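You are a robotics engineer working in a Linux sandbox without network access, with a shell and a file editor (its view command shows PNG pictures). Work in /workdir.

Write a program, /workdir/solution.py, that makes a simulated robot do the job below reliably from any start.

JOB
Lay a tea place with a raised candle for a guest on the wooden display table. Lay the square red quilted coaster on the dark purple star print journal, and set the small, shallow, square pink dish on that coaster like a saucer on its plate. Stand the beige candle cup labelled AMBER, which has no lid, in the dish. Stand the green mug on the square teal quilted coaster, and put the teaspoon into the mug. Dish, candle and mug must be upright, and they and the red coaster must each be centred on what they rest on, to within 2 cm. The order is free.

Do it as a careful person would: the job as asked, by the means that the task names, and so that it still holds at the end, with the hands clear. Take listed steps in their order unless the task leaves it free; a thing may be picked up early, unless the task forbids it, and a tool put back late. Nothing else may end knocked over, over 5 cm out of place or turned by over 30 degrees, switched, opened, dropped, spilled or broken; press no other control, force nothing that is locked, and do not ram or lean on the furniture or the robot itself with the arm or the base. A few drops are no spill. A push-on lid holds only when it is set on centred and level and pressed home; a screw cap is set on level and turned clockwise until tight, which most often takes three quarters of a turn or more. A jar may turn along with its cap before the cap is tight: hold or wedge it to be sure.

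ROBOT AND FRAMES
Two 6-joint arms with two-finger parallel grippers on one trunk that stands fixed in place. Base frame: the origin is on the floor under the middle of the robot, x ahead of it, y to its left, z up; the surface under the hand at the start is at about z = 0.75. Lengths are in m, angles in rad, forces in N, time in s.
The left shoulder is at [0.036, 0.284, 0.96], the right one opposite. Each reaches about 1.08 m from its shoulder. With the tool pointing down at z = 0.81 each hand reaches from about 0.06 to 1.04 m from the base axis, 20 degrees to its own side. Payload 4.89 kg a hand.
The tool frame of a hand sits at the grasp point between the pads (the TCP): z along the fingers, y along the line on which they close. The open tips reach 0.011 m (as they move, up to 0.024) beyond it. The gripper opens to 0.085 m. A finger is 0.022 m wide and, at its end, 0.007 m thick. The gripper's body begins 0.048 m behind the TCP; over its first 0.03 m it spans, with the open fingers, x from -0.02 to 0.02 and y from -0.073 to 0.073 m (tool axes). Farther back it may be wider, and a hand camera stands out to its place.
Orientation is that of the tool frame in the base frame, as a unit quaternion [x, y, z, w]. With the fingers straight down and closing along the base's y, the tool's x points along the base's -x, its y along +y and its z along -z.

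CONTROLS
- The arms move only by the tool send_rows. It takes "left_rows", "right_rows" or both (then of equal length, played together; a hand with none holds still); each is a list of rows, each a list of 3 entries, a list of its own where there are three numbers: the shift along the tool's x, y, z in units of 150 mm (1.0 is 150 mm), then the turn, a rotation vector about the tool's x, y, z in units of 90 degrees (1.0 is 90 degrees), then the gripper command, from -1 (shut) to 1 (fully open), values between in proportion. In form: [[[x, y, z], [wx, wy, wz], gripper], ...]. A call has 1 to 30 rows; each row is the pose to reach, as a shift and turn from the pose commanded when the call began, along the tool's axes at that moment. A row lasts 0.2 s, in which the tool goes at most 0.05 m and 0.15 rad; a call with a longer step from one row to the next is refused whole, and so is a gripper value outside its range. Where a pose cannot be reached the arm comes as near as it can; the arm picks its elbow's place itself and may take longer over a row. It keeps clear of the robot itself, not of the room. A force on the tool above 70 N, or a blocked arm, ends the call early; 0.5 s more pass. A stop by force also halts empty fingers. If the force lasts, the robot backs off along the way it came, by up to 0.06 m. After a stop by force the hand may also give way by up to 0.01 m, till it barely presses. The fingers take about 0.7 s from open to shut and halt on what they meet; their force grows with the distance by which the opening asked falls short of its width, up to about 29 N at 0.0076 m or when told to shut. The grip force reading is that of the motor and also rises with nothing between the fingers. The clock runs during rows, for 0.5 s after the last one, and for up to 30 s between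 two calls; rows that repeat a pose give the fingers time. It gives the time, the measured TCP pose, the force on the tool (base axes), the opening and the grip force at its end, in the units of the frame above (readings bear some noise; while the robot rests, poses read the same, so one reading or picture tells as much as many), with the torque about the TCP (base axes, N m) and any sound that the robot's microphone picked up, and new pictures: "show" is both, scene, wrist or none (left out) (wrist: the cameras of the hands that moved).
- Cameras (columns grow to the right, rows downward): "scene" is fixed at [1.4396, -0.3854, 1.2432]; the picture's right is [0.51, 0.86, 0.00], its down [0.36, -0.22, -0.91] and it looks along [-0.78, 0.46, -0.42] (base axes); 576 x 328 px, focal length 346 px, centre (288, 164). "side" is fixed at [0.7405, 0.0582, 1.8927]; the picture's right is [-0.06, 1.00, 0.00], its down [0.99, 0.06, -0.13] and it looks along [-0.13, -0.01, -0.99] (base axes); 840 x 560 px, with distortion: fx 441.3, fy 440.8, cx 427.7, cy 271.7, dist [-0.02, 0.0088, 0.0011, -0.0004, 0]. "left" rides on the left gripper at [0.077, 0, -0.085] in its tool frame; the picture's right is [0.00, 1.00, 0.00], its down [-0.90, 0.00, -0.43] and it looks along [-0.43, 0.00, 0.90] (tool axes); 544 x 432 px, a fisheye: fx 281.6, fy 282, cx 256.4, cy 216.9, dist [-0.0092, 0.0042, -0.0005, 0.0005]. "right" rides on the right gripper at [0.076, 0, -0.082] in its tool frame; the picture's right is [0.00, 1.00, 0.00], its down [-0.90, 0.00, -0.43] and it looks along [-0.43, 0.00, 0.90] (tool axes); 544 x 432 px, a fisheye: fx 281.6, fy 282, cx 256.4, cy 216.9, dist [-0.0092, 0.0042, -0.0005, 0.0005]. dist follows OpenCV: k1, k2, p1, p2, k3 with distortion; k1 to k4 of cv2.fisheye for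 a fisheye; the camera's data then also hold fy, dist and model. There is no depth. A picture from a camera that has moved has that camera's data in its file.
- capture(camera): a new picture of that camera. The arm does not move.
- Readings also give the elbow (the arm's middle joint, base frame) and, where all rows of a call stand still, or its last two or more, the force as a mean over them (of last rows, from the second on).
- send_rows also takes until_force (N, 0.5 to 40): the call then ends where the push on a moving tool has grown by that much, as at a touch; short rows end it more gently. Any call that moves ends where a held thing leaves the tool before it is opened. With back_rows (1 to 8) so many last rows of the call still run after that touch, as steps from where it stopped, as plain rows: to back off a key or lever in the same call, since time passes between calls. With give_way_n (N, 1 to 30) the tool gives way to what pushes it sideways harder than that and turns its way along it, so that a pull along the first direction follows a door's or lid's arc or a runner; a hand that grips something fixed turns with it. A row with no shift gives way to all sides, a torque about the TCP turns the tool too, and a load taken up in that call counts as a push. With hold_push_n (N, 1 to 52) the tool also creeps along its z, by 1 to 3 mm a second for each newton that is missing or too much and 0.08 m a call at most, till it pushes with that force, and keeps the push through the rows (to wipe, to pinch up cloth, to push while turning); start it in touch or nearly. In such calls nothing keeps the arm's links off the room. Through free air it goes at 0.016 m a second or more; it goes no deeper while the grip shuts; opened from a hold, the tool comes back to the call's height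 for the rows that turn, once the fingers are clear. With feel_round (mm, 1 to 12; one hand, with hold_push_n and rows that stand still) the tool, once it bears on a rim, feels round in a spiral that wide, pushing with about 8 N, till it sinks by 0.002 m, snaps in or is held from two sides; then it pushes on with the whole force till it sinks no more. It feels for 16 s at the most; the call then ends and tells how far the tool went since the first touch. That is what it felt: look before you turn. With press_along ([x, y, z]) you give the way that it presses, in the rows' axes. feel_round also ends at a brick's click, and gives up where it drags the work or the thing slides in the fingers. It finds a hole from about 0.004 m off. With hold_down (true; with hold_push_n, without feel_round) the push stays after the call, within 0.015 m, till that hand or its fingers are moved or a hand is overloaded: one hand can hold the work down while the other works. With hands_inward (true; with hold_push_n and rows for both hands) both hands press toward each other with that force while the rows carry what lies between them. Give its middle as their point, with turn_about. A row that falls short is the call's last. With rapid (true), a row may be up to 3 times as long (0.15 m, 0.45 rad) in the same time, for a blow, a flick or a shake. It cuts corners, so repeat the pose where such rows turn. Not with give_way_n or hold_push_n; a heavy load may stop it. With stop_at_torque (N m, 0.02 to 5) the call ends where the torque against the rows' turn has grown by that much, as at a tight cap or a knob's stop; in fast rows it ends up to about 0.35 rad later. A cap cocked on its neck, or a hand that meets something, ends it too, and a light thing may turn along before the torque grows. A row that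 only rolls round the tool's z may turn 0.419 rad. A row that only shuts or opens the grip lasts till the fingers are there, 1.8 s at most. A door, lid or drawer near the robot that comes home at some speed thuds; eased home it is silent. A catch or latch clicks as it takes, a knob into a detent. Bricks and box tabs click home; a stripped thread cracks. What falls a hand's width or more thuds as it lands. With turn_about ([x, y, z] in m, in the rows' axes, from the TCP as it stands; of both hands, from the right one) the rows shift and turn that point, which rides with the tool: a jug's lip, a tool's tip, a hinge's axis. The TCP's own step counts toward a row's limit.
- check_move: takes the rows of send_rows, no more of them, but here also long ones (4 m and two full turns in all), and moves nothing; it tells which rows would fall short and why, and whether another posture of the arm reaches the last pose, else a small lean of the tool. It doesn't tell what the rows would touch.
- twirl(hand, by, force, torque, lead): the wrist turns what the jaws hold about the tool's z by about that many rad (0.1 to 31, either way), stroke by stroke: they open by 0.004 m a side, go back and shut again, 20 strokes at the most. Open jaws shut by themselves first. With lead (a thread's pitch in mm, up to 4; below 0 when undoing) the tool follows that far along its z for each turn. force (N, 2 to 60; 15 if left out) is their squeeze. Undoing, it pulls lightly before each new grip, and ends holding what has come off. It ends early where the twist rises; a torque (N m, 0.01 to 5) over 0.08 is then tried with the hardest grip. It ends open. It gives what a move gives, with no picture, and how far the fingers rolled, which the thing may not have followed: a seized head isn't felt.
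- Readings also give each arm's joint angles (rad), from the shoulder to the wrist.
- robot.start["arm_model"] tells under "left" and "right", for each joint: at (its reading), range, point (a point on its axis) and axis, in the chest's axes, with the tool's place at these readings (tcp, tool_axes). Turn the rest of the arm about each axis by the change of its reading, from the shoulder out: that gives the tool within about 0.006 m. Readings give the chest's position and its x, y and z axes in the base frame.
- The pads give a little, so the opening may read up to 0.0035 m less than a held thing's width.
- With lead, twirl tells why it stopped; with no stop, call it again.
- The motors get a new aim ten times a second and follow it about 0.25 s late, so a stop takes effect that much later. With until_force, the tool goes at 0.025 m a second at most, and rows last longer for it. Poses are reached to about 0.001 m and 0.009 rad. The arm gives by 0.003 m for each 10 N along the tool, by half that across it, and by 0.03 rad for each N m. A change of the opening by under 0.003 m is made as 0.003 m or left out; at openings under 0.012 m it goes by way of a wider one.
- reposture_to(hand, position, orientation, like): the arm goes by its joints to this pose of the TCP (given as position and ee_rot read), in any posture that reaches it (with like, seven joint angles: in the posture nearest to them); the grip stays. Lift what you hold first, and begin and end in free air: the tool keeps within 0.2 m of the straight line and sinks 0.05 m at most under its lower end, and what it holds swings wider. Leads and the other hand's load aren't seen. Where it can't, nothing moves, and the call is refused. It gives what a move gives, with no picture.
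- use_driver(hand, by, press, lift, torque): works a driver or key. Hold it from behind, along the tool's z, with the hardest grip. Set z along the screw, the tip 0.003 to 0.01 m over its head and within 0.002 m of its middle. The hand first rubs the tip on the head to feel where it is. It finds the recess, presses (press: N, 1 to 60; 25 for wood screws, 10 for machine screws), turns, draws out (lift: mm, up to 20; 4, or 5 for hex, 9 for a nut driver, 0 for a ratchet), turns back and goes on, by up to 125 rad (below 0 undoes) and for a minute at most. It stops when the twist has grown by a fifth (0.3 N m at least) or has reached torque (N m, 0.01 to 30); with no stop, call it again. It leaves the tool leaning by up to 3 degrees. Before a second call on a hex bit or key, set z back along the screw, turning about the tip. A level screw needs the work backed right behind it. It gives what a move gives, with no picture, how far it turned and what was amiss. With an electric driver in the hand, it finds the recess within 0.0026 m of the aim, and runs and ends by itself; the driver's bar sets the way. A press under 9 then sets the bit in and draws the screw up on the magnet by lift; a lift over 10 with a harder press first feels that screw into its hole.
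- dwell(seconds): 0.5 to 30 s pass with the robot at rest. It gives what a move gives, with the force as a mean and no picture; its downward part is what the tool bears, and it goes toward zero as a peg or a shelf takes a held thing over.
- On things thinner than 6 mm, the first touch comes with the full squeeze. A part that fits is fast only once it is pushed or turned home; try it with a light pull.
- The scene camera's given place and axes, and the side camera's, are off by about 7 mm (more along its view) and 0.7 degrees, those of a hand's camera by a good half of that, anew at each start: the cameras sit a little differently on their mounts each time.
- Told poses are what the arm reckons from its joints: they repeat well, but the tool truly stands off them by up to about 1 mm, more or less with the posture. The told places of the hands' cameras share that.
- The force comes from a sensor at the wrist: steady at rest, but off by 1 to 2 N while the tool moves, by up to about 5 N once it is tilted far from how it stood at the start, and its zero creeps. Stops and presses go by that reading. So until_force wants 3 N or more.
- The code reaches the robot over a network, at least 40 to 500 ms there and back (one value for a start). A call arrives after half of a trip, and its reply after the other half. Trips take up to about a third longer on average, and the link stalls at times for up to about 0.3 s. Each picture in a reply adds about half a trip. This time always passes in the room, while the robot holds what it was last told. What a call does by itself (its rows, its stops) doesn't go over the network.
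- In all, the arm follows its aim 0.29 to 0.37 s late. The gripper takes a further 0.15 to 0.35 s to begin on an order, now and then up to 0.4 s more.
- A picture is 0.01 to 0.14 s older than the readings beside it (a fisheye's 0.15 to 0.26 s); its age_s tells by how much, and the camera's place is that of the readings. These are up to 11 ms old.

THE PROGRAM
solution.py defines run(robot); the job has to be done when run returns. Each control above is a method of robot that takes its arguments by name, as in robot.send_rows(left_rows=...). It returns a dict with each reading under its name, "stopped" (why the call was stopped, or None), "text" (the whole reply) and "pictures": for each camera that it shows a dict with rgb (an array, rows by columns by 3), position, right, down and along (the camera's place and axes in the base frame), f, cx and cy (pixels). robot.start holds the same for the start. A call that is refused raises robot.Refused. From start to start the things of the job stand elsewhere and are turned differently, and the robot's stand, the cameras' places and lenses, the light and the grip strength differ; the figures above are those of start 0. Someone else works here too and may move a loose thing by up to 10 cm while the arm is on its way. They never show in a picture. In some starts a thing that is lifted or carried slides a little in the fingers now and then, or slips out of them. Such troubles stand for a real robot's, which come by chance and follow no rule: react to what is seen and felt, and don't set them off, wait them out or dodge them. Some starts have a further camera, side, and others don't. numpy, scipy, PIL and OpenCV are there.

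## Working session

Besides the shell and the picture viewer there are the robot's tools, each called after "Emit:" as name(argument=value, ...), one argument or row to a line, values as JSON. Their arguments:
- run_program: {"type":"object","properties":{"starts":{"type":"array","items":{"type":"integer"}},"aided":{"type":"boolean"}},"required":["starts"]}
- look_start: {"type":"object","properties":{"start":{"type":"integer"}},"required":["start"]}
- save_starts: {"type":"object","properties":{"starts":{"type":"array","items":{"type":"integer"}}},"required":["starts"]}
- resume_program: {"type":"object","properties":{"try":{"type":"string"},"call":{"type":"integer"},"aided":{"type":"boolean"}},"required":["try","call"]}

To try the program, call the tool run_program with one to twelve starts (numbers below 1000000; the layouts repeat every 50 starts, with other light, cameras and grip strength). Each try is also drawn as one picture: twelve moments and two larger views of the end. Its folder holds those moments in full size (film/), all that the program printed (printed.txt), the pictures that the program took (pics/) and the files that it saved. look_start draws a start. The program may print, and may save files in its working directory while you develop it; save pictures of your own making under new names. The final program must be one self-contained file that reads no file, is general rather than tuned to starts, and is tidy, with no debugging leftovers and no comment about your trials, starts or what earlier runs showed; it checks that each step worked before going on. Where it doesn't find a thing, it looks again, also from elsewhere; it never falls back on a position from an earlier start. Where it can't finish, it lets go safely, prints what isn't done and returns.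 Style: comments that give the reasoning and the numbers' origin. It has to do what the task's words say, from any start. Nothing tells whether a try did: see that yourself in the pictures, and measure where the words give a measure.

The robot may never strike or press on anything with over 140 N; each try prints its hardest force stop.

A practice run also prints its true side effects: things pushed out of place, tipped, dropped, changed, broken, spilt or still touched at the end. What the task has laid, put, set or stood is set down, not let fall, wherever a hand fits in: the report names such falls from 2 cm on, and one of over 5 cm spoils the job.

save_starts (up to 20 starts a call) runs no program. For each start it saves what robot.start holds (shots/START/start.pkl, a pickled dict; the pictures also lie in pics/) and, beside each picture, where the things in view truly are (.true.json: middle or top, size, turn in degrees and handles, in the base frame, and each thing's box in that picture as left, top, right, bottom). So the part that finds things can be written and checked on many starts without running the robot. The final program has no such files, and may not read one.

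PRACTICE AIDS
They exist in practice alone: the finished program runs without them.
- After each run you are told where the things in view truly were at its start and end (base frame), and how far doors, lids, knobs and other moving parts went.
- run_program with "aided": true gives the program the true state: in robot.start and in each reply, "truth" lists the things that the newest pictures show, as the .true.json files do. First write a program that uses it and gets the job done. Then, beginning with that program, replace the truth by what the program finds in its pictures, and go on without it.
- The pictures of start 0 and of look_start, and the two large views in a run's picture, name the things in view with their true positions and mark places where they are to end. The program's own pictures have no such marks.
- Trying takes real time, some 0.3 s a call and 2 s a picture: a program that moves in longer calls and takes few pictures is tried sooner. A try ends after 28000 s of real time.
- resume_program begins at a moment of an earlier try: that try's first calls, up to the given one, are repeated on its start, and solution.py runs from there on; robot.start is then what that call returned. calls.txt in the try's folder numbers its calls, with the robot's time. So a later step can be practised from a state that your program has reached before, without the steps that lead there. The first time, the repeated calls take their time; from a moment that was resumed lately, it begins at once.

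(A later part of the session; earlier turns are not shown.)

```bash
cd /workdir; cat src/e_rig.py src/f_plan.py
```

```text
# ---------------------------------------------------------------- moving the arms

PARK = {hand: pose((0.36, side * 0.45, 1.12), tool_axes(0.0)) for hand, side in zip(HANDS, (1, -1))}
CAMERA_AT = (0.077, 0.0, -0.085)  # in the tool's frame
STEREO_STEP = 0.06


class Trouble(Exception):
    """A step did not go as planned; the job looks again and tries anew."""


def steps_along(path, shift, swing):
    """How many rows of this shift and swing it takes to get to each pose of a path."""
    moved = np.linalg.norm(np.diff(path[..., :3, 3], axis=-2), axis=-1)
    turned = np.linalg.norm(turn_vector(path[..., 1:, :3, :3] @ np.swapaxes(path[..., :-1, :3, :3], -1, -2)), axis=-1)
    steps = np.cumsum(np.maximum(moved / shift, turned / swing), -1)
    return np.concatenate([np.zeros_like(steps[..., :1]), steps], -1)


def rows_along(paths, speed, settle):
    """The poses, one a row, that lead the hands along their paths in step and then stand still."""
    shift, swing = 0.2 * speed, min(0.125, 0.03 + 0.5 * speed)  # a row lasts 0.2 s
    steps = np.cumsum(np.max([np.diff(steps_along(p, shift, swing), prepend=0) for p in paths.values()], 0))
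    # Rows grow and shrink at the ends of a quick move, so that nothing is jerked.
    ramp = [0.35, 0.7] if speed > 0.04 and steps[-1] > 2.5 else []
    sizes = np.array(ramp + [1.0] * max(1, math.ceil(steps[-1] - 2 * sum(ramp))) + ramp[::-1])
    places = np.interp(np.cumsum(sizes) / sizes.sum() * steps[-1], steps, np.arange(len(steps)))
    places = np.append(places[:-1], [len(steps) - 1.0] * (1 + settle))
    legs = np.minimum(places.astype(int), len(steps) - 2)
    return {hand: np.array([between(path[leg], path[leg + 1], [place - leg])[0] for leg, place in zip(legs, places)])
            for hand, path in paths.items()}


def margins(path, ends, end_gaps, full):
    """The gap wanted along a path: the full margin, and less next to an end that is tighter."""
    away = np.linalg.norm(path[..., None, :3, 3] - ends[:, :3, 3], axis=-1)
    return np.minimum((np.maximum(end_gaps - 0.3 * np.abs(end_gaps), -0.03) + 0.15 * away).min(-1), full)


class Rig:
    """The robot, commanded by poses in the base frame."""

    def __init__(self, robot):
        self.robot, self.reading = robot, robot.start
        self.world = World({hand: Arm(hand, robot.start) for hand in HANDS})
        self.mounts = {hand: np.eye(4) for hand in HANDS}
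        self.asked = {hand: OPEN for hand in HANDS}
        self.random = np.random.default_rng(0)

    def tool(self, hand):
        return pose(self.reading[hand + "_position"], Rotation.from_quat(self.reading[hand + "_ee_rot"]).as_matrix())

    def opening(self, hand):
        return float(np.clip(self.reading[hand + "_width"], 0, OPEN))

    def balls(self, hand):
        return self.world.robot_balls(hand, self.tool(hand), self.opening(hand))[0]

    def view(self, hand):
        links = self.balls(hand)[len(hand_balls(OPEN)):][:Arm.LONG_LINK_BALLS]
        return View(hand, self.robot.capture(camera=hand)["pictures"][hand], self.tool(hand), self.opening(hand),
                    np.concatenate([links, self.balls(OTHER[hand])]), self.mounts)

    def clearance(self, hand, tools, opening=None, **exceptions):
        opening = self.opening(hand) if opening is None else opening
        return self.world.clearance(hand, tools, opening, self.balls(OTHER[hand]), **exceptions)

    def send(self, rows, origins=None, **options):
        """Send each hand's poses as one call, counted from the origins if given. Returns why it stopped."""
        call = {}
        for hand, poses in rows.items():
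            local = inverse(origins[hand] if origins else self.tool(hand)) @ poses
            grip = float(np.clip(2 * self.asked[hand] / OPEN - 1, -1, 1))
            call[hand + "_rows"] = [[shift, swing, grip] for shift, swing in zip(
                (local[:, :3, 3] / 0.15).tolist(), (turn_vector(local[:, :3, :3]) / (np.pi / 2)).tolist())]
        try:
            self.reading = self.robot.send_rows(**call, **options)
        except self.robot.Refused as refusal:
            raise Trouble(f"a move was refused: {refusal}") from refusal
        return self.reading["stopped"]

    def play(self, paths, speed=0.2, settle=2, **options):
        """Lead the hands through their lists of poses, in step. Returns why it stopped, or None."""
        rows = rows_along({hand: np.concatenate([self.tool(hand)[None], np.reshape(path, (-1, 4, 4))])
                           for hand, path in paths.items()}, speed, settle)
        count = len(next(iter(rows.values())))
        for some in np.array_split(np.arange(count), math.ceil(count / 30)):
            stopped = self.send({hand: poses[some] for hand, poses in rows.items()}, **options)
            if stopped:
                return stopped
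        return None

    def move(self, paths, **options):
        """Like play, for moves that nothing should stop."""
        stopped = self.play(paths, **options)
        if stopped:
            raise Trouble(stopped.split(";")[0])
        for hand, path in paths.items():
            if np.linalg.norm(self.tool(hand)[:3, 3] - np.reshape(path, (-1, 4, 4))[-1, :3, 3]) > 0.012:
                raise Trouble(f"the {hand} hand fell short of its goal")

    def grip(self, openings):
        """Open or shut the jaws where they stand; a row that only grips waits for the fingers."""
        self.asked.update(openings)
        self.send({hand: self.tool(hand)[None] for hand in openings})

    def free_way(self, hand, start, goal):
        """A clear way for the empty hand, straight in joint space between a few stops; or None."""
        arm = self.world.arms[hand]
        ends = np.array([start, goal])
        first, last = arm.solve(ends)[0]
        end_gaps = self.clearance(hand, ends)
        best, best_slack = None, -0.004
        for count, stops in ((1, 0), (30, 1), (60, 2), (150, 2)):
            shares = np.sort(self.random.uniform(0, 1, (count, stops, 1)), 1)
            detour = self.random.uniform((-0.2, -0.12, 0.0), (0.04, 0.12, 0.22), (count, stops, 3))
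            joints = np.broadcast_to([first, last], (count, 2, 6))
            if stops:
                middle = arm.solve(shifted(arm.skeleton(first + shares * (last - first))[1], detour))[0]
                joints = np.concatenate([joints[:, :1], middle, joints[:, 1:]], 1)
            share = np.linspace(0, 1, 1 + 48 // (stops + 1))[1:, None]
            joints = (joints[:, :-1, None] + share * np.diff(joints, axis=1)[:, :, None]).reshape(count, -1, 6)
            paths = arm.skeleton(joints)[1]
            slack = np.minimum((self.clearance(hand, paths) - margins(paths, ends, end_gaps, 0.03)).min(-1), 0)
            choice = np.argmax(slack * 1000 - steps_along(paths, 0.04, 0.125)[:, -1] / 30)
            if slack[choice] > best_slack:
                best, best_slack = np.concatenate([paths[choice, :-1], goal[None]]), slack[choice]
            if best_slack == 0:
                break
        return best

    def way_out(self, hand, tool):
        """The straight way that best leads from a tight spot into the open."""
        directions = unit(self.random.normal((-0.6, 0.0, 0.8), 0.6, (80, 1, 3)))
        lines = shifted(tool, directions * np.linspace(0.015, 0.15, 10)[:, None])
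        gaps = np.minimum(self.clearance(hand, lines), 0.04)
        return lines[np.argmax(3 * gaps.min(-1) + gaps.mean(-1))]

    def route(self, hand, goal):
        """The poses that lead the empty hand to a goal."""
        path = self.free_way(hand, self.tool(hand), goal)
        if path is not None:
            return path
        leave, arrive = self.way_out(hand, self.tool(hand)), self.way_out(hand, goal)
        path = self.free_way(hand, leave[-1], arrive[-1])
        tightest = min(self.clearance(hand, np.array([self.tool(hand), goal])).min(), 0) - 0.004
        if path is None or self.clearance(hand, arrive).min() < tightest:
            raise Trouble(f"the {hand} hand has no clear way")
        if self.clearance(hand, leave).min() < tightest:  # it got in there, so it feels its way out
            self.move({hand: leave}, speed=0.025, until_force=8)
            leave = leave[:0]
        return np.concatenate([leave, path, arrive[::-1], goal[None]])

    def park(self, hands=HANDS):
        for hand in sorted(hands, key=lambda h: -self.tool(h)[2, 3]):  # the higher one has the freer way
            if np.abs(self.tool(hand) - PARK[hand]).max() > 0.02:
                self.move({hand: self.route(hand, PARK[hand])})

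    def viewpoint(self, hand, target, azimuth, distance=0.32):
        """A free pose from which a hand sees the target, from about that side; or None."""
        off, tilt, scale = grid(np.radians([0, -20, 20, -45, 45, -80, 80, -120, 120, 180]),
                                np.radians([0, 15, 30, 45]), (0.85, 1.0, 1.2, 1.45))
        axes = tool_axes(azimuth + off, tilt)
        # The picture is free of fingers 17 degrees from the tool's z, toward their side.
        sight = axes @ (-math.sin(0.3), 0, math.cos(0.3)) * distance * scale[:, None]
        tools = pose(target - sight - axes @ CAMERA_AT, axes)
        gap = np.minimum(*[self.clearance(hand, tools @ pose((0, side * STEREO_STEP / 2, 0))) for side in (-1, 1)])
        line = target - unit(sight)[:, None] * np.arange(0.1, 0.26, 0.03)[:, None]
        free = self.world.room(line).min(-1)
        score = np.minimum(gap, 0.05) + np.minimum(free, 0.02) - 0.012 * np.abs(off) - 0.006 * tilt - 0.03 * np.abs(scale - 1)
        score[gap < 0.015] = -1
        return tools[np.argmax(score)] if score.max() > -1 else None


# ---------------------------------------------------------------- choosing grips and ways

AMPLE, TOO_TIGHT = 0.025, -0.003  # gaps; the balls and the map's 5 mm cells are a little fatter than life
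HOVER = 0.07  # empty hands come and go on a straight line from this far above, and look from there

# holds: for each hand a stack of tool poses in the thing's frame; opening: the jaws' on the way in
# and out; width: what lies between them; cost: for each pose, how much clearance it is worth less.
Grips = namedtuple("Grips", "holds opening width cost")
# The frames in which a thing may end, their costs, and the thing that they are on, if any.
Goals = namedtuple("Goals", "frames cost support")


@dataclass
class Plan:
    """One of the grips and one of the goals, and the least gap of the arms at either end."""

    name: str
    holds: dict
    opening: float
    width: float
    goal: np.ndarray
    support: str
    gap: float

    def tools(self, frames, lift=0.0):
        return {hand: withdrawn(frames @ hold, lift) for hand, hold in self.holds.items()}


def finger_drop(width, tilt):
    """How far below the TCP the lowest corner of a leaning finger is; a pad is 22 mm wide."""
    return fingertip(width) * np.cos(tilt) + 0.011 * np.sin(tilt)


def grips_for(name):
    """The ways to hold a thing. Leaning hands and shallow grips reach farther, at a cost."""
    quarter = np.arange(4) * np.pi / 2
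    if name == "red":
        # The coaster is stiff and wider than the jaws, so it is clamped between both hands: each
        # sets the sides of its two fingers against an edge, with its camera on the outside.
        holds = {hand: pose(-0.081 * heading(quarter + half) + (fingertip(0.03) + 0.001) * UP, tool_axes(quarter + half))
                 for hand, half in zip(HANDS, (0, np.pi))}
        return [Grips(holds, 0.03, 0.162, np.zeros(4))]  # its 0.14 m and half a finger on each side
    # Each way: the TCP ahead of the thing's middle, beside it and over its foot; opening; width; cost.
    if name == "spoon":
        # By the end of its handle, which is so flat that the corner of a leaning pad may miss it.
        azimuth, tilt, flip = grid([0], np.radians([-10, 0, 10, 20]), (0, 1))
        ways = [(-0.055, 0, finger_drop(0.008, np.abs(tilt)) + 0.001, 0.03, 0.008, 0.07 * np.abs(tilt))]
    elif name == "dish":  # across it, with 2.5 mm of play a side, or by one wall
        azimuth, tilt, flip, back = grid(quarter, np.radians([0, 15, 30, 38, 44, 50, 55]), (0, 1), (0.008, 0.025))
        ways = [(-back * np.sin(tilt) ** 0.5, 0, finger_drop(0.08, tilt) + 0.003, OPEN, 0.08, 0.2 * back)]
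        ways += [(-back * np.sin(tilt) ** 0.5, wall, finger_drop(0.004, tilt) + SEAT["dish"] + 0.003, 0.024, 0.004,
                  0.003 + 0.2 * back) for wall in (-0.038, 0.038)]
    else:  # round things across, near the top, where they hang steady and the palm is free
        azimuth, tilt, flip, back = grid(np.radians(np.arange(0, 360, 6)),
                                         np.radians([0, 15, 30, 40, 48, 55, 61, 67, 73]), (0, 1), (0, 0.009))
        ways = [(-back * np.sin(tilt), 0, SHAPES[name].height - 0.02 + 0.006 * np.sin(tilt), OPEN,
                 2 * SHAPES[name].corner, 0.5 * back)]
    found = []
    for ahead, aside, height, opening, width, cost in ways:
        place = np.reshape(ahead, (-1, 1)) * heading(azimuth) + aside * heading(azimuth + np.pi / 2) + height[:, None] * UP
        holds = pose(place, tool_axes(azimuth, tilt, flip))
        some = np.unique(holds.round(5) + 0.0, axis=0, return_index=True)[1]
        found += [Grips({hand: holds[some]}, opening, width, (cost + 0.008 * tilt)[some]) for hand in HANDS]
    return found


def goals_for(name, things):
    """Where the job wants a thing."""
    support, yaw = SUPPORT[name], np.radians(np.arange(0, 360, 15.0))
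    frames = things[support] @ pose(SEAT[support] * UP, yaw_turn(yaw))
    if name == "mug":  # its middle is 19 mm from its axis if the handle counts; this suits both
        frames = frames @ pose((-0.008, 0, 0))
    if name == "spoon":  # its handle stays just off the rim
        frames = spoon_in(things["mug"], yaw, 66)
    squared = name in ("red", "dish")  # these look right with their edges along those beneath
    return Goals(frames, 0.004 * squared * (np.abs(wrap(yaw, np.pi / 2)) > 0.01), support)


def with_parts(name):
    return (name, "handle") if name == "mug" else (name,)


def skin_of(name):
    handle = [apply(HANDLE_AT, HANDLE.skin()[::2])] if name == "mug" else []
    return np.concatenate([SHAPES[name].skin()] + handle)


def free_places(world, name, shun=()):
    """Bare spots of the table for a thing: near it, and away from the things named in shun."""
    here = levelled(world.things[name], TABLE_Z)
    x, y = grid(*[np.linspace(-0.24, 0.24, 33)] * 2)
    frames = shifted(here, np.stack([x, y, 0 * x], -1))
    free = world.room(apply(frames, skin_of(name)), with_parts(name)).min(-1) > 0.008
    cost = 0.3 * np.hypot(x, y) + sum(np.maximum(0.24 - apart(frames, world.things[other]), 0) for other in shun)
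    some = [k for k in np.argsort(cost) if free[k] and (world.over_top(frames[k]) or x[k] == y[k] == 0)][:60]
    return Goals(frames[some], cost[some], None)


def hold_clearance(world, frames, holds, opening, lift=0.0, **exceptions):
    """The least gap of the arms that hold a thing in these frames; an idle arm is parked."""
    tools = {hand: withdrawn(frames @ hold, lift) for hand, hold in holds.items()}
    return np.min([world.clearance(hand, tools[hand], opening, world.robot_balls(
        OTHER[hand], tools.get(OTHER[hand], PARK[OTHER[hand]]), opening)[0], **exceptions) for hand in holds], 0)


def hover_clearance(world, frames, holds, opening, **exceptions):
    """The same for the empty hands' whole way down to there."""
    return np.min([hold_clearance(world, frames, holds, opening, lift, **exceptions)
                   for lift in (0.0, HOVER / 2, HOVER)], 0)


def carry_route(world, plan, random):
    """Frames for carrying a thing from above where it is to above its goal; or None.

    It stays low, so it has little way to fall if it slips out; but one held in the fingers has
    26 mm of air under it, so it still passes over things after sliding a little.
    """
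    start, skin, skip = world.things[plan.name], skin_of(plan.name), with_parts(plan.name)
    under = tuple(filter(None, [plan.support]))
    share = np.linspace(0, 1, 25)
    straight = between(start, plan.goal, share)
    straight = shifted(straight, (TABLE_Z - apply(straight, skin)[..., 2].min(-1))[:, None] * UP)
    # Margins of 12 mm for the thing and 15 mm for the arms, or what there is at the ends.
    ends = np.array([start, plan.goal])
    beside = world.room(apply(ends, skin) + 0.03 * UP, skip + under).min(-1)
    margin = margins(straight, straight[[0, -1]], np.maximum(beside, 0), 0.012)
    wanted = margins(straight, straight[[0, -1]], hold_clearance(
        world, ends, plan.holds, plan.opening, skip=skip, touching=under), 0.015)
    air = 0.0 if plan.name == "red" else 0.014
    lifts = np.concatenate([np.arange(0.0125, 0.07, 0.0055), np.arange(0.07, 0.2, 0.015)])
    best, best_score = None, -np.inf
    for bulge in [np.zeros((2, 3))] + list(random.normal(0, 1, (24, 2, 3)) * [[0.06, 0.06, 0], [0.03, 0.03, 0]]):
        frames = shifted(straight, np.sin(np.pi * share[:, None] * [1, 2]) @ bulge)
        free = world.room(apply(frames, skin) + lifts[:, None, None, None] * UP, skip).min(-1) > margin
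        if not free[-1].all():
            continue
        need = air + ndimage.maximum_filter1d(lifts[np.argmax(free, 0)], 3)
        paths = shifted(frames, np.maximum(need, np.array([0.0, 0.04, 0.06, 0.1, 0.15])[:, None])[..., None] * UP)
        gaps = hold_clearance(world, paths, plan.holds, plan.opening, skip=skip, touching=under)
        slack, heights = np.minimum((gaps - wanted).min(-1), 0), paths[..., 2, 3] - straight[:, 2, 3]
        score = 6 * slack - heights.mean(-1) - 0.5 * heights.max(-1) - 0.07 * np.abs(bulge).sum()
        score[slack < 1.5 * TOO_TIGHT] = -np.inf
        if score.max() > best_score:
            best, best_score = paths[np.argmax(score)], score.max()
    return best


def next_stage(world, name, frames):
    """How many frames of a route to go before the next check.

    A vessel that slides down onto the table is dragged along unfelt, so its stage ends where it would
    meet another thing, or after 4 cm. The clamp is kept to short stages, in which it stays level.
    """
    path = np.concatenate([world.things[name][None], frames])
    steps = steps_along(path, 0.05, 0.35) if name == "red" else steps_along(path, 0.14, 1.5)
    if SHAPES[name].vessel:
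        foot = apply(path, skin_of(name)) * (1, 1, 0) + TABLE_Z * UP
        free = np.append(world.room(foot, with_parts(name)).min(-1)[:-1] > 0.003, False)
        steps /= np.clip(steps[np.argmin(free)], 0.3, 1.0)
    return max(1, int((steps[1:] <= 1).sum()))


def rate_goals(world, name, holds, opening, goals):
    """For holds (n, 1) and goals (m): the room there, and a cost that counts the joints' turning, too."""
    under = tuple(filter(None, [goals.support]))
    room = hover_clearance(world, goals.frames, holds, opening, touching=under, skip=with_parts(name))
    beside = world.room(apply(goals.frames, skin_of(name)) + 0.025 * UP, with_parts(name) + under).min(-1)
    turning = sum(np.abs(world.arms[hand].solve(goals.frames @ hold)[0]
                         - world.arms[hand].solve(world.things[name] @ hold)[0]).max(-1) for hand, hold in holds.items())
    return np.where(beside > 0.002, room, -1), goals.cost + 0.002 * turning + np.maximum(0.02 - beside, 0)


def plan_move(world, name, goals, random, daring):
    """The grip and the goal with the most room at both ends and a clear way between; or None.

    After failures, daring lets chance add to the worth of a grip, so that others are tried too; and
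    it allows tighter gaps, since the map has no hollows under things that are wider at the top.
    """
    options, least = [], TOO_TIGHT - daring / 2
    for grips in grips_for(name) if len(goals.frames) else ():
        pick = hover_clearance(world, world.things[name], grips.holds, grips.opening, touching=(name,))
        worth = random.uniform(0, 0.001 + daring, len(pick)) - grips.cost
        some = [k for k in np.argsort(-np.minimum(pick, AMPLE) - worth)[:24] if pick[k] > least]
        if not some:
            continue
        holds = {hand: hold[some, None] for hand, hold in grips.holds.items()}
        place, cost = rate_goals(world, name, holds, grips.opening, goals)
        gap, wider = np.minimum(pick[some, None], place), np.maximum(pick[some, None], place)
        score = np.minimum(gap, AMPLE) + 0.1 * np.minimum(wider, AMPLE) + worth[some, None] - cost
        for k, goal in enumerate(np.argmax(np.where(gap > least, score, -np.inf), 1)):
            if gap[k, goal] > least:
                options.append((score[k, goal], Plan(name, {hand: hold[k, 0] for hand, hold in holds.items()}, grips.opening,
                                                     grips.width, goals.frames[goal], goals.support, gap[k, goal])))
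    for _, plan in sorted(options, key=lambda option: -option[0])[:8]:
        if carry_route(world, plan, random) is not None:
            return plan
    return None


def redirect(world, plan, goals):
    """Give the plan of a thing in hand the goal that suits its grip best."""
    if len(goals.frames):
        room, cost = rate_goals(world, plan.name, plan.holds, plan.opening, goals)
        best = np.argmax(np.where(room > TOO_TIGHT, np.minimum(room, AMPLE) - cost, -np.inf))
        if room[best] > TOO_TIGHT:
            plan.goal, plan.support = goals.frames[best], goals.support
            return
    raise Trouble("there is no room to set it down")


def plan_slide(world):
    """A short slide that gives the hands more room beside the red coaster; or None."""
    start, (grips,) = world.things["red"], grips_for("red")
    x, y = grid(*[np.arange(-12, 13) * 0.01] * 2)
    goals = shifted(start, np.stack([x, y, 0 * x], -1))
    edge = apply(between(start, goals, np.linspace(0, 1, 7)), SHAPES["red"].outline(40, 0.003)[0])
    on_journal = SHAPES["journal"].distance(world.things["journal"], edge[0, 0]).min() < -0.002
    rim = world.room(edge, ("red", "journal") if on_journal else ("red",))
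    # It must push nothing, and not go toward the table's edge at the robot's side.
    free = (rim.min((-1, -2)) >= min(rim[0, 0].min(), 0.01) - 0.002) & ((x >= 0) | world.over_top(goals))
    goals, effort = goals[free], 0.05 * np.hypot(x, y)[free]
    room = hover_clearance(world, goals[:, None], grips.holds, grips.opening, skip=("red",)).max(-1)
    best = np.argmax(np.minimum(room, 0.018) - effort)
    if effort[best] < 1e-6:
        return None
    # Both fingertips press on its top, well apart, so that it goes straight with them.
    holds = pose((fingertip(0.07) + SHAPES["red"].height) * UP, tool_axes(np.radians(np.arange(0, 360, 30.0))))
    way = between(start, goals[best], np.linspace(0, 1, 5))[:, None]
    gaps = {hand: hover_clearance(world, way, {hand: holds}, 0.07, skip=("red", "journal")).min(0) for hand in HANDS}
    hand = max(HANDS, key=lambda h: gaps[h].max())
    if gaps[hand].max() < 0:
        return None
    return Plan("red", {hand: holds[np.argmax(gaps[hand])]}, 0.07, 0.07, goals[best], None, room[best])
```

```bash
cd /workdir; cat src/b_view.py src/c_things.py
```

```text
# ---------------------------------------------------------------- pictures

# Each material's tint (see View._tint) as middles and spreads, read from pictures of it.
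COLOURS = {
    "wood": [((0.0, 0.0, -0.2), (0.13, 0.16, 0.9))],
    "red": [((0.68, 0.39, -0.25), (0.33, 0.2, 0.6))],
    "teal": [((-0.92, 0.24, -0.25), (0.3, 0.16, 0.55))],
    "purple": [((-0.18, 0.8, -0.42), (0.16, 0.24, 0.45))],
    "pink": [((-0.15, 0.36, 0.52), (0.12, 0.12, 0.35)), ((-0.05, 0.36, 0.15), (0.12, 0.12, 0.4))],
    "beige": [((-0.22, 0.17, 0.4), (0.11, 0.11, 0.45)), ((-0.15, 0.07, 0.05), (0.08, 0.1, 0.4))],
    "green": [((-0.88, -0.33, -0.75), (0.4, 0.28, 0.8))],
    "steel": [((-0.32, 0.3, 0.0), (0.16, 0.17, 1.6))],
}
COLOURS["glaze"] = COLOURS["steel"] + COLOURS["green"]  # the mug's white inside and its rim
COLOURS["book"] = COLOURS["steel"] + COLOURS["purple"]  # the journal's pages and spine


class View:
    """One picture of a hand's fisheye camera."""

    def __init__(self, hand, picture, tool, opening, robot_balls, mounts):
        self.hand, self.tool, self.opening = hand, tool, opening
        self.robot_balls, self.mounts = robot_balls, mounts
        self.rgb = cv2.GaussianBlur(np.asarray(picture["rgb"], np.float32), (0, 0), 0.6)
        axes = np.stack([picture["right"], picture["down"], picture["along"]], -1)
        self.told = pose(picture["position"], Rotation.from_matrix(axes).as_matrix())
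        self.focal = np.array([picture["f"], picture["fy"]])
        self.centre = np.array([picture["cx"], picture["cy"]])
        self.bend = np.append(np.asarray(picture["dist"])[::-1], 1.0)
        self.mask_robot()
        self.tint, self.likes = self._tint(), {}

    @property
    def frame(self):
        """The camera's pose, with the error of its mount taken out."""
        return self.told @ self.mounts[self.hand]

    def pixels(self, local):
        side = np.maximum(np.hypot(local[..., 0], local[..., 1]), 1e-9)
        angle = np.arctan2(side, local[..., 2])
        return self.centre + self.focal * local[..., :2] * (angle * np.polyval(self.bend, angle ** 2) / side)[..., None]

    def project(self, points):
        frame = self.frame
        return self.pixels((points - frame[:3, 3]) @ frame[:3, :3])

    def local_rays(self, pixels):
        flat = (pixels - self.centre) / self.focal
        bent = np.linalg.norm(flat, axis=-1, keepdims=True)
        angle = bent
        for _ in range(4):
            angle = bent / np.polyval(self.bend, angle ** 2)
        return np.concatenate([unit(flat) * np.sin(angle), np.cos(angle)], -1)

    def mask_robot(self):
        """Mark the pixels that show the room: inside the lens's circle and not on the robot."""
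        mask = np.zeros(self.rgb.shape[:2], np.uint8)
        cv2.circle(mask, tuple(int(c) for c in self.centre), int(1.04 * self.focal[0]), 1, -1)
        to_camera = inverse(self.frame) @ self.tool
        tip, half = fingertip(self.opening), self.opening / 2
        # Cross sections (half width in x, y from and to, z) along a finger, its links and the palm.
        parts = (((0.011, half + 0.001, half + 0.01, tip), (0.011, half + 0.001, half + 0.018, tip - 0.04)),
                 ((0.017, half + 0.002, half + 0.028, tip - 0.045), (0.02, 0.014, 0.072, -0.08)),
                 ((0.02, -0.01, 0.022, -0.054), (0.038, -0.01, 0.035, -0.088)))
        for side, part in itertools.product((-1, 1), parts):
            corners = np.array([(x, side * y, z) for w, y0, y1, z in part for x in (-w, w) for y in (y0, y1)])
            halfway = (corners[:, None] + corners).reshape(-1, 3) / 2  # the fisheye bends straight edges
            cv2.fillConvexPoly(mask, cv2.convexHull(np.int32(self.pixels(apply(to_camera, halfway)))), 0)
        local = apply(inverse(self.frame), self.robot_balls[:, :3])
        for spot, middle, radius in zip(self.pixels(local), local, np.minimum(self.robot_balls[:, 3], 0.045)):
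            if middle[2] > 0:
                size = 1.3 * self.focal[0] * np.arcsin(min(1.0, radius / np.linalg.norm(middle)))
                cv2.circle(mask, (int(spot[0]), int(spot[1])), int(size), 0, -1)
        self.valid = cv2.erode(mask, np.ones((5, 5), np.uint8), borderValue=0)

    def _tint(self):
        """Per pixel log(red / green), log(blue / green) and log brightness, less those of the wood.

        Measuring against the table takes out each picture's exposure and colour cast.
        """
        log = np.log(self.rgb + 8)
        tint = np.stack([log[..., 0] - log[..., 1], log[..., 2] - log[..., 1], log.mean(-1)], -1)
        wood = np.float32([0.38, -0.41, 4.72])  # the table's usual look, to begin with
        values, valid = self.from_above(Patch((0.3, -0.6), (1.05, 0.5), 0.005), TABLE_Z, tint)
        values = values[valid]
        for spread in (0.14, 0.08):
            like = values[np.abs(values - wood)[:, :2].max(-1) < spread]
            if len(like) > 150:
                wood = np.median(like, 0)
        return tint - wood

    def like(self, colour):
        """From 0 to 1 per pixel, how well it fits one of COLOURS."""
        if colour not in self.likes:
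            off = [((self.tint - np.float32(middle)) ** 2) @ np.float32(spread) ** -2 for middle, spread in COLOURS[colour]]
            self.likes[colour] = 1 / (1 + np.min(off, 0) ** 2)
        return self.likes[colour]

    def sample(self, pixels, image=None, how=cv2.INTER_LINEAR):
        """The image (by default the colours) at pixels (a, b, 2), and where that is valid."""
        pixels = np.ascontiguousarray(pixels, np.float32)
        values = cv2.remap(self.rgb if image is None else image, pixels, None, how)
        return values, cv2.remap(self.valid, pixels, None, cv2.INTER_NEAREST) > 0

    def at(self, points, image, how=cv2.INTER_LINEAR):
        """The image where a list of points appears, and where that is valid."""
        pixels = np.zeros((-(-len(points) // 1000) * 1000 + 1000, 2))  # remap wants a modest 2D table
        pixels[:len(points)] = self.project(points)
        values, valid = self.sample(pixels.reshape(-1, 1000, 2), image, how)
        return values.reshape((-1,) + image.shape[2:])[:len(points)], valid.ravel()[:len(points)]

    def from_above(self, patch, height, image=None):
        """The picture laid out flat on a level patch."""
        return self.sample(self.project(patch.points(height)), image)


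class Patch:
    """A level grid of square cells: rows run along x, columns along y."""

    def __init__(self, low, high, cell):
        self.low, self.cell = np.asarray(low, float)[:2], cell
        self.shape = tuple(np.round((np.asarray(high)[:2] - self.low) / cell).astype(int) + 1)

    def points(self, height):
        rows, columns = np.indices(self.shape, np.float32)
        return np.stack([self.low[0] + rows * self.cell, self.low[1] + columns * self.cell,
                         np.full(self.shape, height, np.float32)], -1)

    def place(self, index):
        return self.low + np.asarray(index) * self.cell


# All that the hands can reach of the table, with a margin.
AREA_LOW, AREA_HIGH = (0.18, -0.62), (1.2, 0.66)


def grey(rgb):
    return np.uint8(np.clip(rgb @ np.float32([0.4, 0.4, 0.2]), 0, 255))


def calibrate(views, mounts):
    """Find how the two hand cameras truly sit on their mounts, and store that in mounts.

    They are told to about 4 mm and 0.4 degrees, but the candle has only 2 mm of play in the dish.
    The arms' poses are good, so the mounts are shifted and turned until the rays to each spot
    that was seen twice meet. Returns how many such pairs agree.
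    """
    patch = Patch((0.2, -0.55), (1.1, 0.6), 0.00125)
    sift = cv2.SIFT_create(nfeatures=700, contrastThreshold=0.02)
    seen = []
    for view in views:
        # Laid flat on the table, the pictures look alike from every side.
        flat, valid = view.from_above(patch, TABLE_Z + 0.008)
        near = np.linalg.norm(patch.points(TABLE_Z) - view.frame[:3, 3], axis=-1) < 0.65
        keys, looks = sift.detectAndCompute(grey(flat), cv2.erode(np.uint8(valid & near), np.ones((11, 11))))
        if len(keys) < 5:
            continue
        # SIFT's doubled first octave sets its points off by a quarter of a pixel.
        spots = patch.place(np.array([k.pt[::-1] for k in keys]) - 0.25)
        spots = np.column_stack([spots, np.full(len(spots), TABLE_Z + 0.008)])
        seen.append((view, unit((spots - view.frame[:3, 3]) @ view.frame[:3, :3]), looks, spots))
    pairs = []
    for (i, a), (j, b) in itertools.combinations(enumerate(seen), 2):
        for best, second in cv2.BFMatcher().knnMatch(a[2], b[2], k=2):
            m, n = best.queryIdx, best.trainIdx
            if best.distance < 0.7 * second.distance and np.linalg.norm(a[3][m] - b[3][n]) < 0.06:
                pairs.append((i, j, *a[1][m], *b[1][n]))
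    if len(pairs) < 50:
        return 0
    pairs = np.array(pairs)
    first, second = pairs[:, 0].astype(int), pairs[:, 1].astype(int)
    told = np.array([s[0].told for s in seen])
    which = np.array([HANDS.index(s[0].hand) for s in seen])
    scale = np.tile([0.004] * 3 + [0.007] * 3, 2)

    def corrections(guess):
        guess = (guess * scale).reshape(2, 6)
        return pose(guess[:, :3], turn(guess[:, 3:]))

    def gaps(guess):
        frames = told @ corrections(guess)[which]
        a = np.einsum("nij,nj->ni", frames[first, :3, :3], pairs[:, 2:5])
        b = np.einsum("nij,nj->ni", frames[second, :3, :3], pairs[:, 5:8])
        return (unit(np.cross(a, b)) * (frames[second, :3, 3] - frames[first, :3, 3])).sum(-1)

    # Close neighbours match in great numbers but tell little, so every pair of views counts alike.
    _, group, counts = np.unique(pairs[:, :2], axis=0, return_inverse=True, return_counts=True)
    weight = np.sqrt(np.minimum(1.0, 15.0 / counts[group.ravel()]))
    guess = np.zeros(12)
    for noise in (0.004, 0.0015, 0.0007):
        def misfit(g, noise=noise):
            gap = gaps(g) / noise
            return np.concatenate([weight * np.sign(gap) * np.sqrt(np.log1p(gap ** 2)), g])
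        guess = optimize.least_squares(misfit, guess).x
    mounts.update(zip(HANDS, corrections(guess)))
    for view in views:
        view.mask_robot()
    return int((np.abs(gaps(guess)) < 0.001).sum())


def stereo_points(a, b):
    """Points on the surfaces that two views from side by side both show."""
    line = b.frame[:3, 3] - a.frame[:3, 3]
    x = unit(line)
    y = unit(np.cross(a.frame[:3, 2], x))
    z = np.cross(x, y)
    # Each row is one plane through both cameras, each column an angle within it, so a spot
    # keeps its row. The angular pitch is that of the fisheye's own pixels.
    pitch, reach = 1 / 280.0, 96
    swing, nod = np.meshgrid(np.arange(-300 - reach, 300) * pitch, np.arange(-220, 200) * pitch)
    rays = np.sin(swing)[..., None] * x + np.cos(swing)[..., None] * (
        np.sin(nod)[..., None] * y + np.cos(nod)[..., None] * z)
    (first, valid), (second, valid2) = [v.sample(v.pixels(rays @ v.frame[:3, :3])) for v in (a, b)]
    matcher = cv2.StereoSGBM_create(0, reach, 5, P1=500, P2=3000, disp12MaxDiff=1, preFilterCap=31,
                                    uniquenessRatio=12, speckleWindowSize=150, speckleRange=1,
                                    mode=cv2.STEREO_SGBM_MODE_HH)
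    shift = matcher.compute(np.uint8(first), np.uint8(second)) / 16.0
    rows, columns = np.nonzero(valid & (shift > 8))
    shift = shift[rows, columns]
    good = valid2[rows, np.clip(np.round(columns - shift).astype(int), 0, None)]
    rows, columns, apart = rows[good], columns[good], shift[good] * pitch
    distance = np.linalg.norm(line) * np.cos(swing[rows, columns] - apart) / np.sin(apart)
    return a.frame[:3, 3] + rays[rows, columns] * distance[:, None]


# ---------------------------------------------------------------- the things of the job

class Shape(namedtuple("Shape", "label half height corner top side rim", defaults=[0.0])):
    """An upright prism with rounded corners; its frame is at the middle of its foot.

    top and side are its colours, rim the breadth of a rim that is brighter than the inside.
    """

    @property
    def round(self):
        return self.corner == self.half[0]

    @property
    def vessel(self):
        return self.height > 0.02

    @property
    def period(self):
        """The least turn after which its outline is the same."""
        return 1e-6 if self.round else np.pi / 2 if self.half[0] == self.half[1] else np.pi

    def plan_distance(self, local):
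        """How far points in its frame lie outside its outline, seen from above."""
        flat = np.abs(local[..., :2]) - (np.array(self.half) - self.corner)
        return np.linalg.norm(np.maximum(flat, 0), axis=-1) + np.minimum(flat.max(-1), 0) - self.corner

    def distance(self, frame, points):
        local = (points - frame[:3, 3]) @ frame[:3, :3]
        flat, high = self.plan_distance(local), np.abs(local[..., 2] - self.height / 2) - self.height / 2
        return np.hypot(np.maximum(flat, 0), np.maximum(high, 0)) + np.minimum(np.maximum(flat, high), 0)

    def outline(self, count, height=0.0):
        """Points spread round the outline at this height, and the outward directions there."""
        if self.round:
            normals = heading(np.arange(count) * 2 * np.pi / count)
            return normals * self.corner + height * UP, normals
        side, share = grid(range(4), np.linspace(-1, 1, count // 4))
        normals = np.round(heading(side * np.pi / 2))
        half = np.array([*self.half, 0.0])
        points = normals * half + np.cross(UP, normals) * (half - self.corner) * share[:, None]
        return points + height * UP, normals

    def skin(self):
        """Points that stand for the thing when it is carried: its two outlines and its foot."""
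        foot = self.outline(24)[0]
        return np.concatenate([foot, foot[::3] / 2, foot[::2] + self.height * UP])

    def edges(self, eye):
        """Its edges as seen from an eye in its frame: (kind, points, ways along them, ways out)."""
        top, out = self.outline(64, self.height)
        along = np.cross(UP, out)
        wall = self.height * (unit(eye - top) * out).sum(-1)  # how broad the wall under each point appears
        # Cloth edges and the feet of vessels are rounded, and show 1 to 2 mm inside the outline.
        foot = top - self.height * UP - (0.001 + 0.014 * self.height) * out
        top = top - (0.0 if self.vessel else 0.0012) * out
        kinds = [("top", top, wall <= 0), ("side", foot, wall > 0)]
        if self.vessel:  # where rim and foot appear close together, only the rim is looked for
            kinds = [("top", top, wall <= 0.002), ("rim", top, wall > 0.002), ("side", foot, wall > 0.007)]
        found = [(kind, points[some], along[some], out[some]) for kind, points, some in kinds]
        if self.rim:
            found.append(("rim", top - self.rim * out, along, -out))
        if self.round and np.hypot(*eye[:2]) > 1.1 * self.corner:
            side, share = grid((-1, 1), np.linspace(0.1, 0.9, 10))
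            out = heading(math.atan2(eye[1], eye[0]) + side * math.acos(self.corner / np.hypot(*eye[:2])))
            found.append(("side", out * (self.corner - 0.0005) + share[:, None] * self.height * UP, 0 * out + UP, out))
        return found


class Spoon(Shape):
    """Its x runs along a handle that narrows from 9 to 5 mm, and over an oval bowl."""

    period = 2 * np.pi

    def half_width(self, x):
        bowl = 0.0145 * np.sqrt(np.maximum(1 - ((x - 0.047) / 0.023) ** 2, 0))
        return np.maximum(bowl, np.interp(x, (-0.07, 0.025, 0.05), (0.0047, 0.0025, 0.0)))

    def plan_distance(self, local):
        return np.maximum(np.abs(local[..., 1]) - self.half_width(local[..., 0]), np.abs(local[..., 0]) - self.half[0])

    def edges(self, eye):
        side, x = grid((-1, 1), np.concatenate([np.linspace(-0.064, 0.018, 16), np.linspace(0.028, 0.068, 10)]))
        slope = (self.half_width(x + 0.001) - self.half_width(x - 0.001)) / 0.002
        points = np.append(np.stack([x, side * self.half_width(x), 0 * x], -1), [(-0.07, y, 0) for y in (-0.002, 0, 0.002)], 0)
        normals = np.append(unit(np.stack([-slope, side, 0 * x], -1)), [(-1, 0, 0)] * 3, 0)
        return [("top", points + 0.007 * UP, np.cross(UP, normals), normals)]


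# Sizes in m, measured on the things themselves.
SHAPES = {
    "journal": Shape("journal", (0.065, 0.09), 0.016, 0.004, "purple", "book"),
    "teal": Shape("teal coaster", (0.07, 0.07), 0.005, 0.008, "teal", "teal"),
    "red": Shape("red coaster", (0.07, 0.07), 0.005, 0.008, "red", "red"),
    "dish": Shape("pink dish", (0.04, 0.04), 0.022, 0.005, "pink", "pink", 0.003),
    "mug": Shape("mug", (0.039, 0.039), 0.095, 0.039, "glaze", "green"),
    "candle": Shape("candle", (0.034, 0.034), 0.088, 0.034, "beige", "beige", 0.003),
    "spoon": Spoon("teaspoon", (0.07, 0.012), 0.012, 0.006, "steel", "steel"),
}
HANDLE = Shape("mug's handle", (0.02, 0.007), 0.088, 0.004, "green", "green")
HANDLE_AT = pose((0.057, 0, 0))  # the handle in the mug's frame
SUPPORT = {"red": "journal", "mug": "teal", "dish": "red", "candle": "dish", "spoon": "mug"}
# How high over a support's foot a thing rests: the dish and the mug are hollow.
SEAT = {"journal": 0.016, "teal": 0.005, "red": 0.005, "dish": 0.004, "mug": 0.005}


def solids(things, skip=()):
    """The shapes and frames of these things; the mug's handle goes where the mug goes."""
    found = [(SHAPES[name], frame) for name, frame in things.items() if name not in skip]
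    if "mug" in things and "handle" not in skip:
        found.append((HANDLE, things["mug"] @ HANDLE_AT))
    return found


def apart(a, b):
    return np.linalg.norm(a[..., :2, 3] - b[..., :2, 3], axis=-1)


def moved_by(name, a, b):
    return np.linalg.norm(apply(a - b, SHAPES[name].skin()), axis=-1).max()


def leans(frame):
    return abs(frame[2, 0]) > 0.5


def spoon_in(mug, yaw, pitch):
    """The spoon's frames with its bowl on one side of the mug's floor, sloping by pitch degrees."""
    tip = mug @ pose(axes=yaw_turn(yaw)) @ pose((0.014, 0, SEAT["mug"]), turn((0, math.radians(pitch), 0)))
    return tip @ pose((-0.07, 0, -0.006))


def settled(name, frame, things):
    """The frame in which a thing at this place rests on the table and on what lies under it."""
    shape = SHAPES[name]
    frame = levelled(frame, TABLE_Z)
    x, y = grid(*[np.linspace(-half, half, 21) for half in shape.half])
    foot = np.stack([x, y, 0 * x], -1)
    foot = apply(frame, foot[shape.plan_distance(foot) < 0.001])
    ground = np.zeros(len(foot))
    for other in itertools.takewhile(lambda other: other not in (name, "mug"), SHAPES):  # the low things
        if other in things:
            local = apply(inverse(things[other]), foot)
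            inside = other == "dish" and apart(frame, things[other]) < 0.006
            level = (SEAT[other] if inside else SHAPES[other].height) - local[:, 2]
            # A few mm of overlap are taken for an error of sight.
            ground = np.maximum(ground, level * (SHAPES[other].plan_distance(local) < -0.004))
    if ground.any():  # the plane over that ground that is lowest under the thing's middle
        terms = np.column_stack([foot[:, :2] - frame[:2, 3], np.ones(len(foot))])
        slope_x, slope_y, height = optimize.linprog((0, 0, 1), -terms, -ground, bounds=[(-0.5, 0.5)] * 3).x
        frame = pose(frame[:3, 3] + height * UP, turn((slope_y, -slope_x, 0)) @ frame[:3, :3])
    return frame
```

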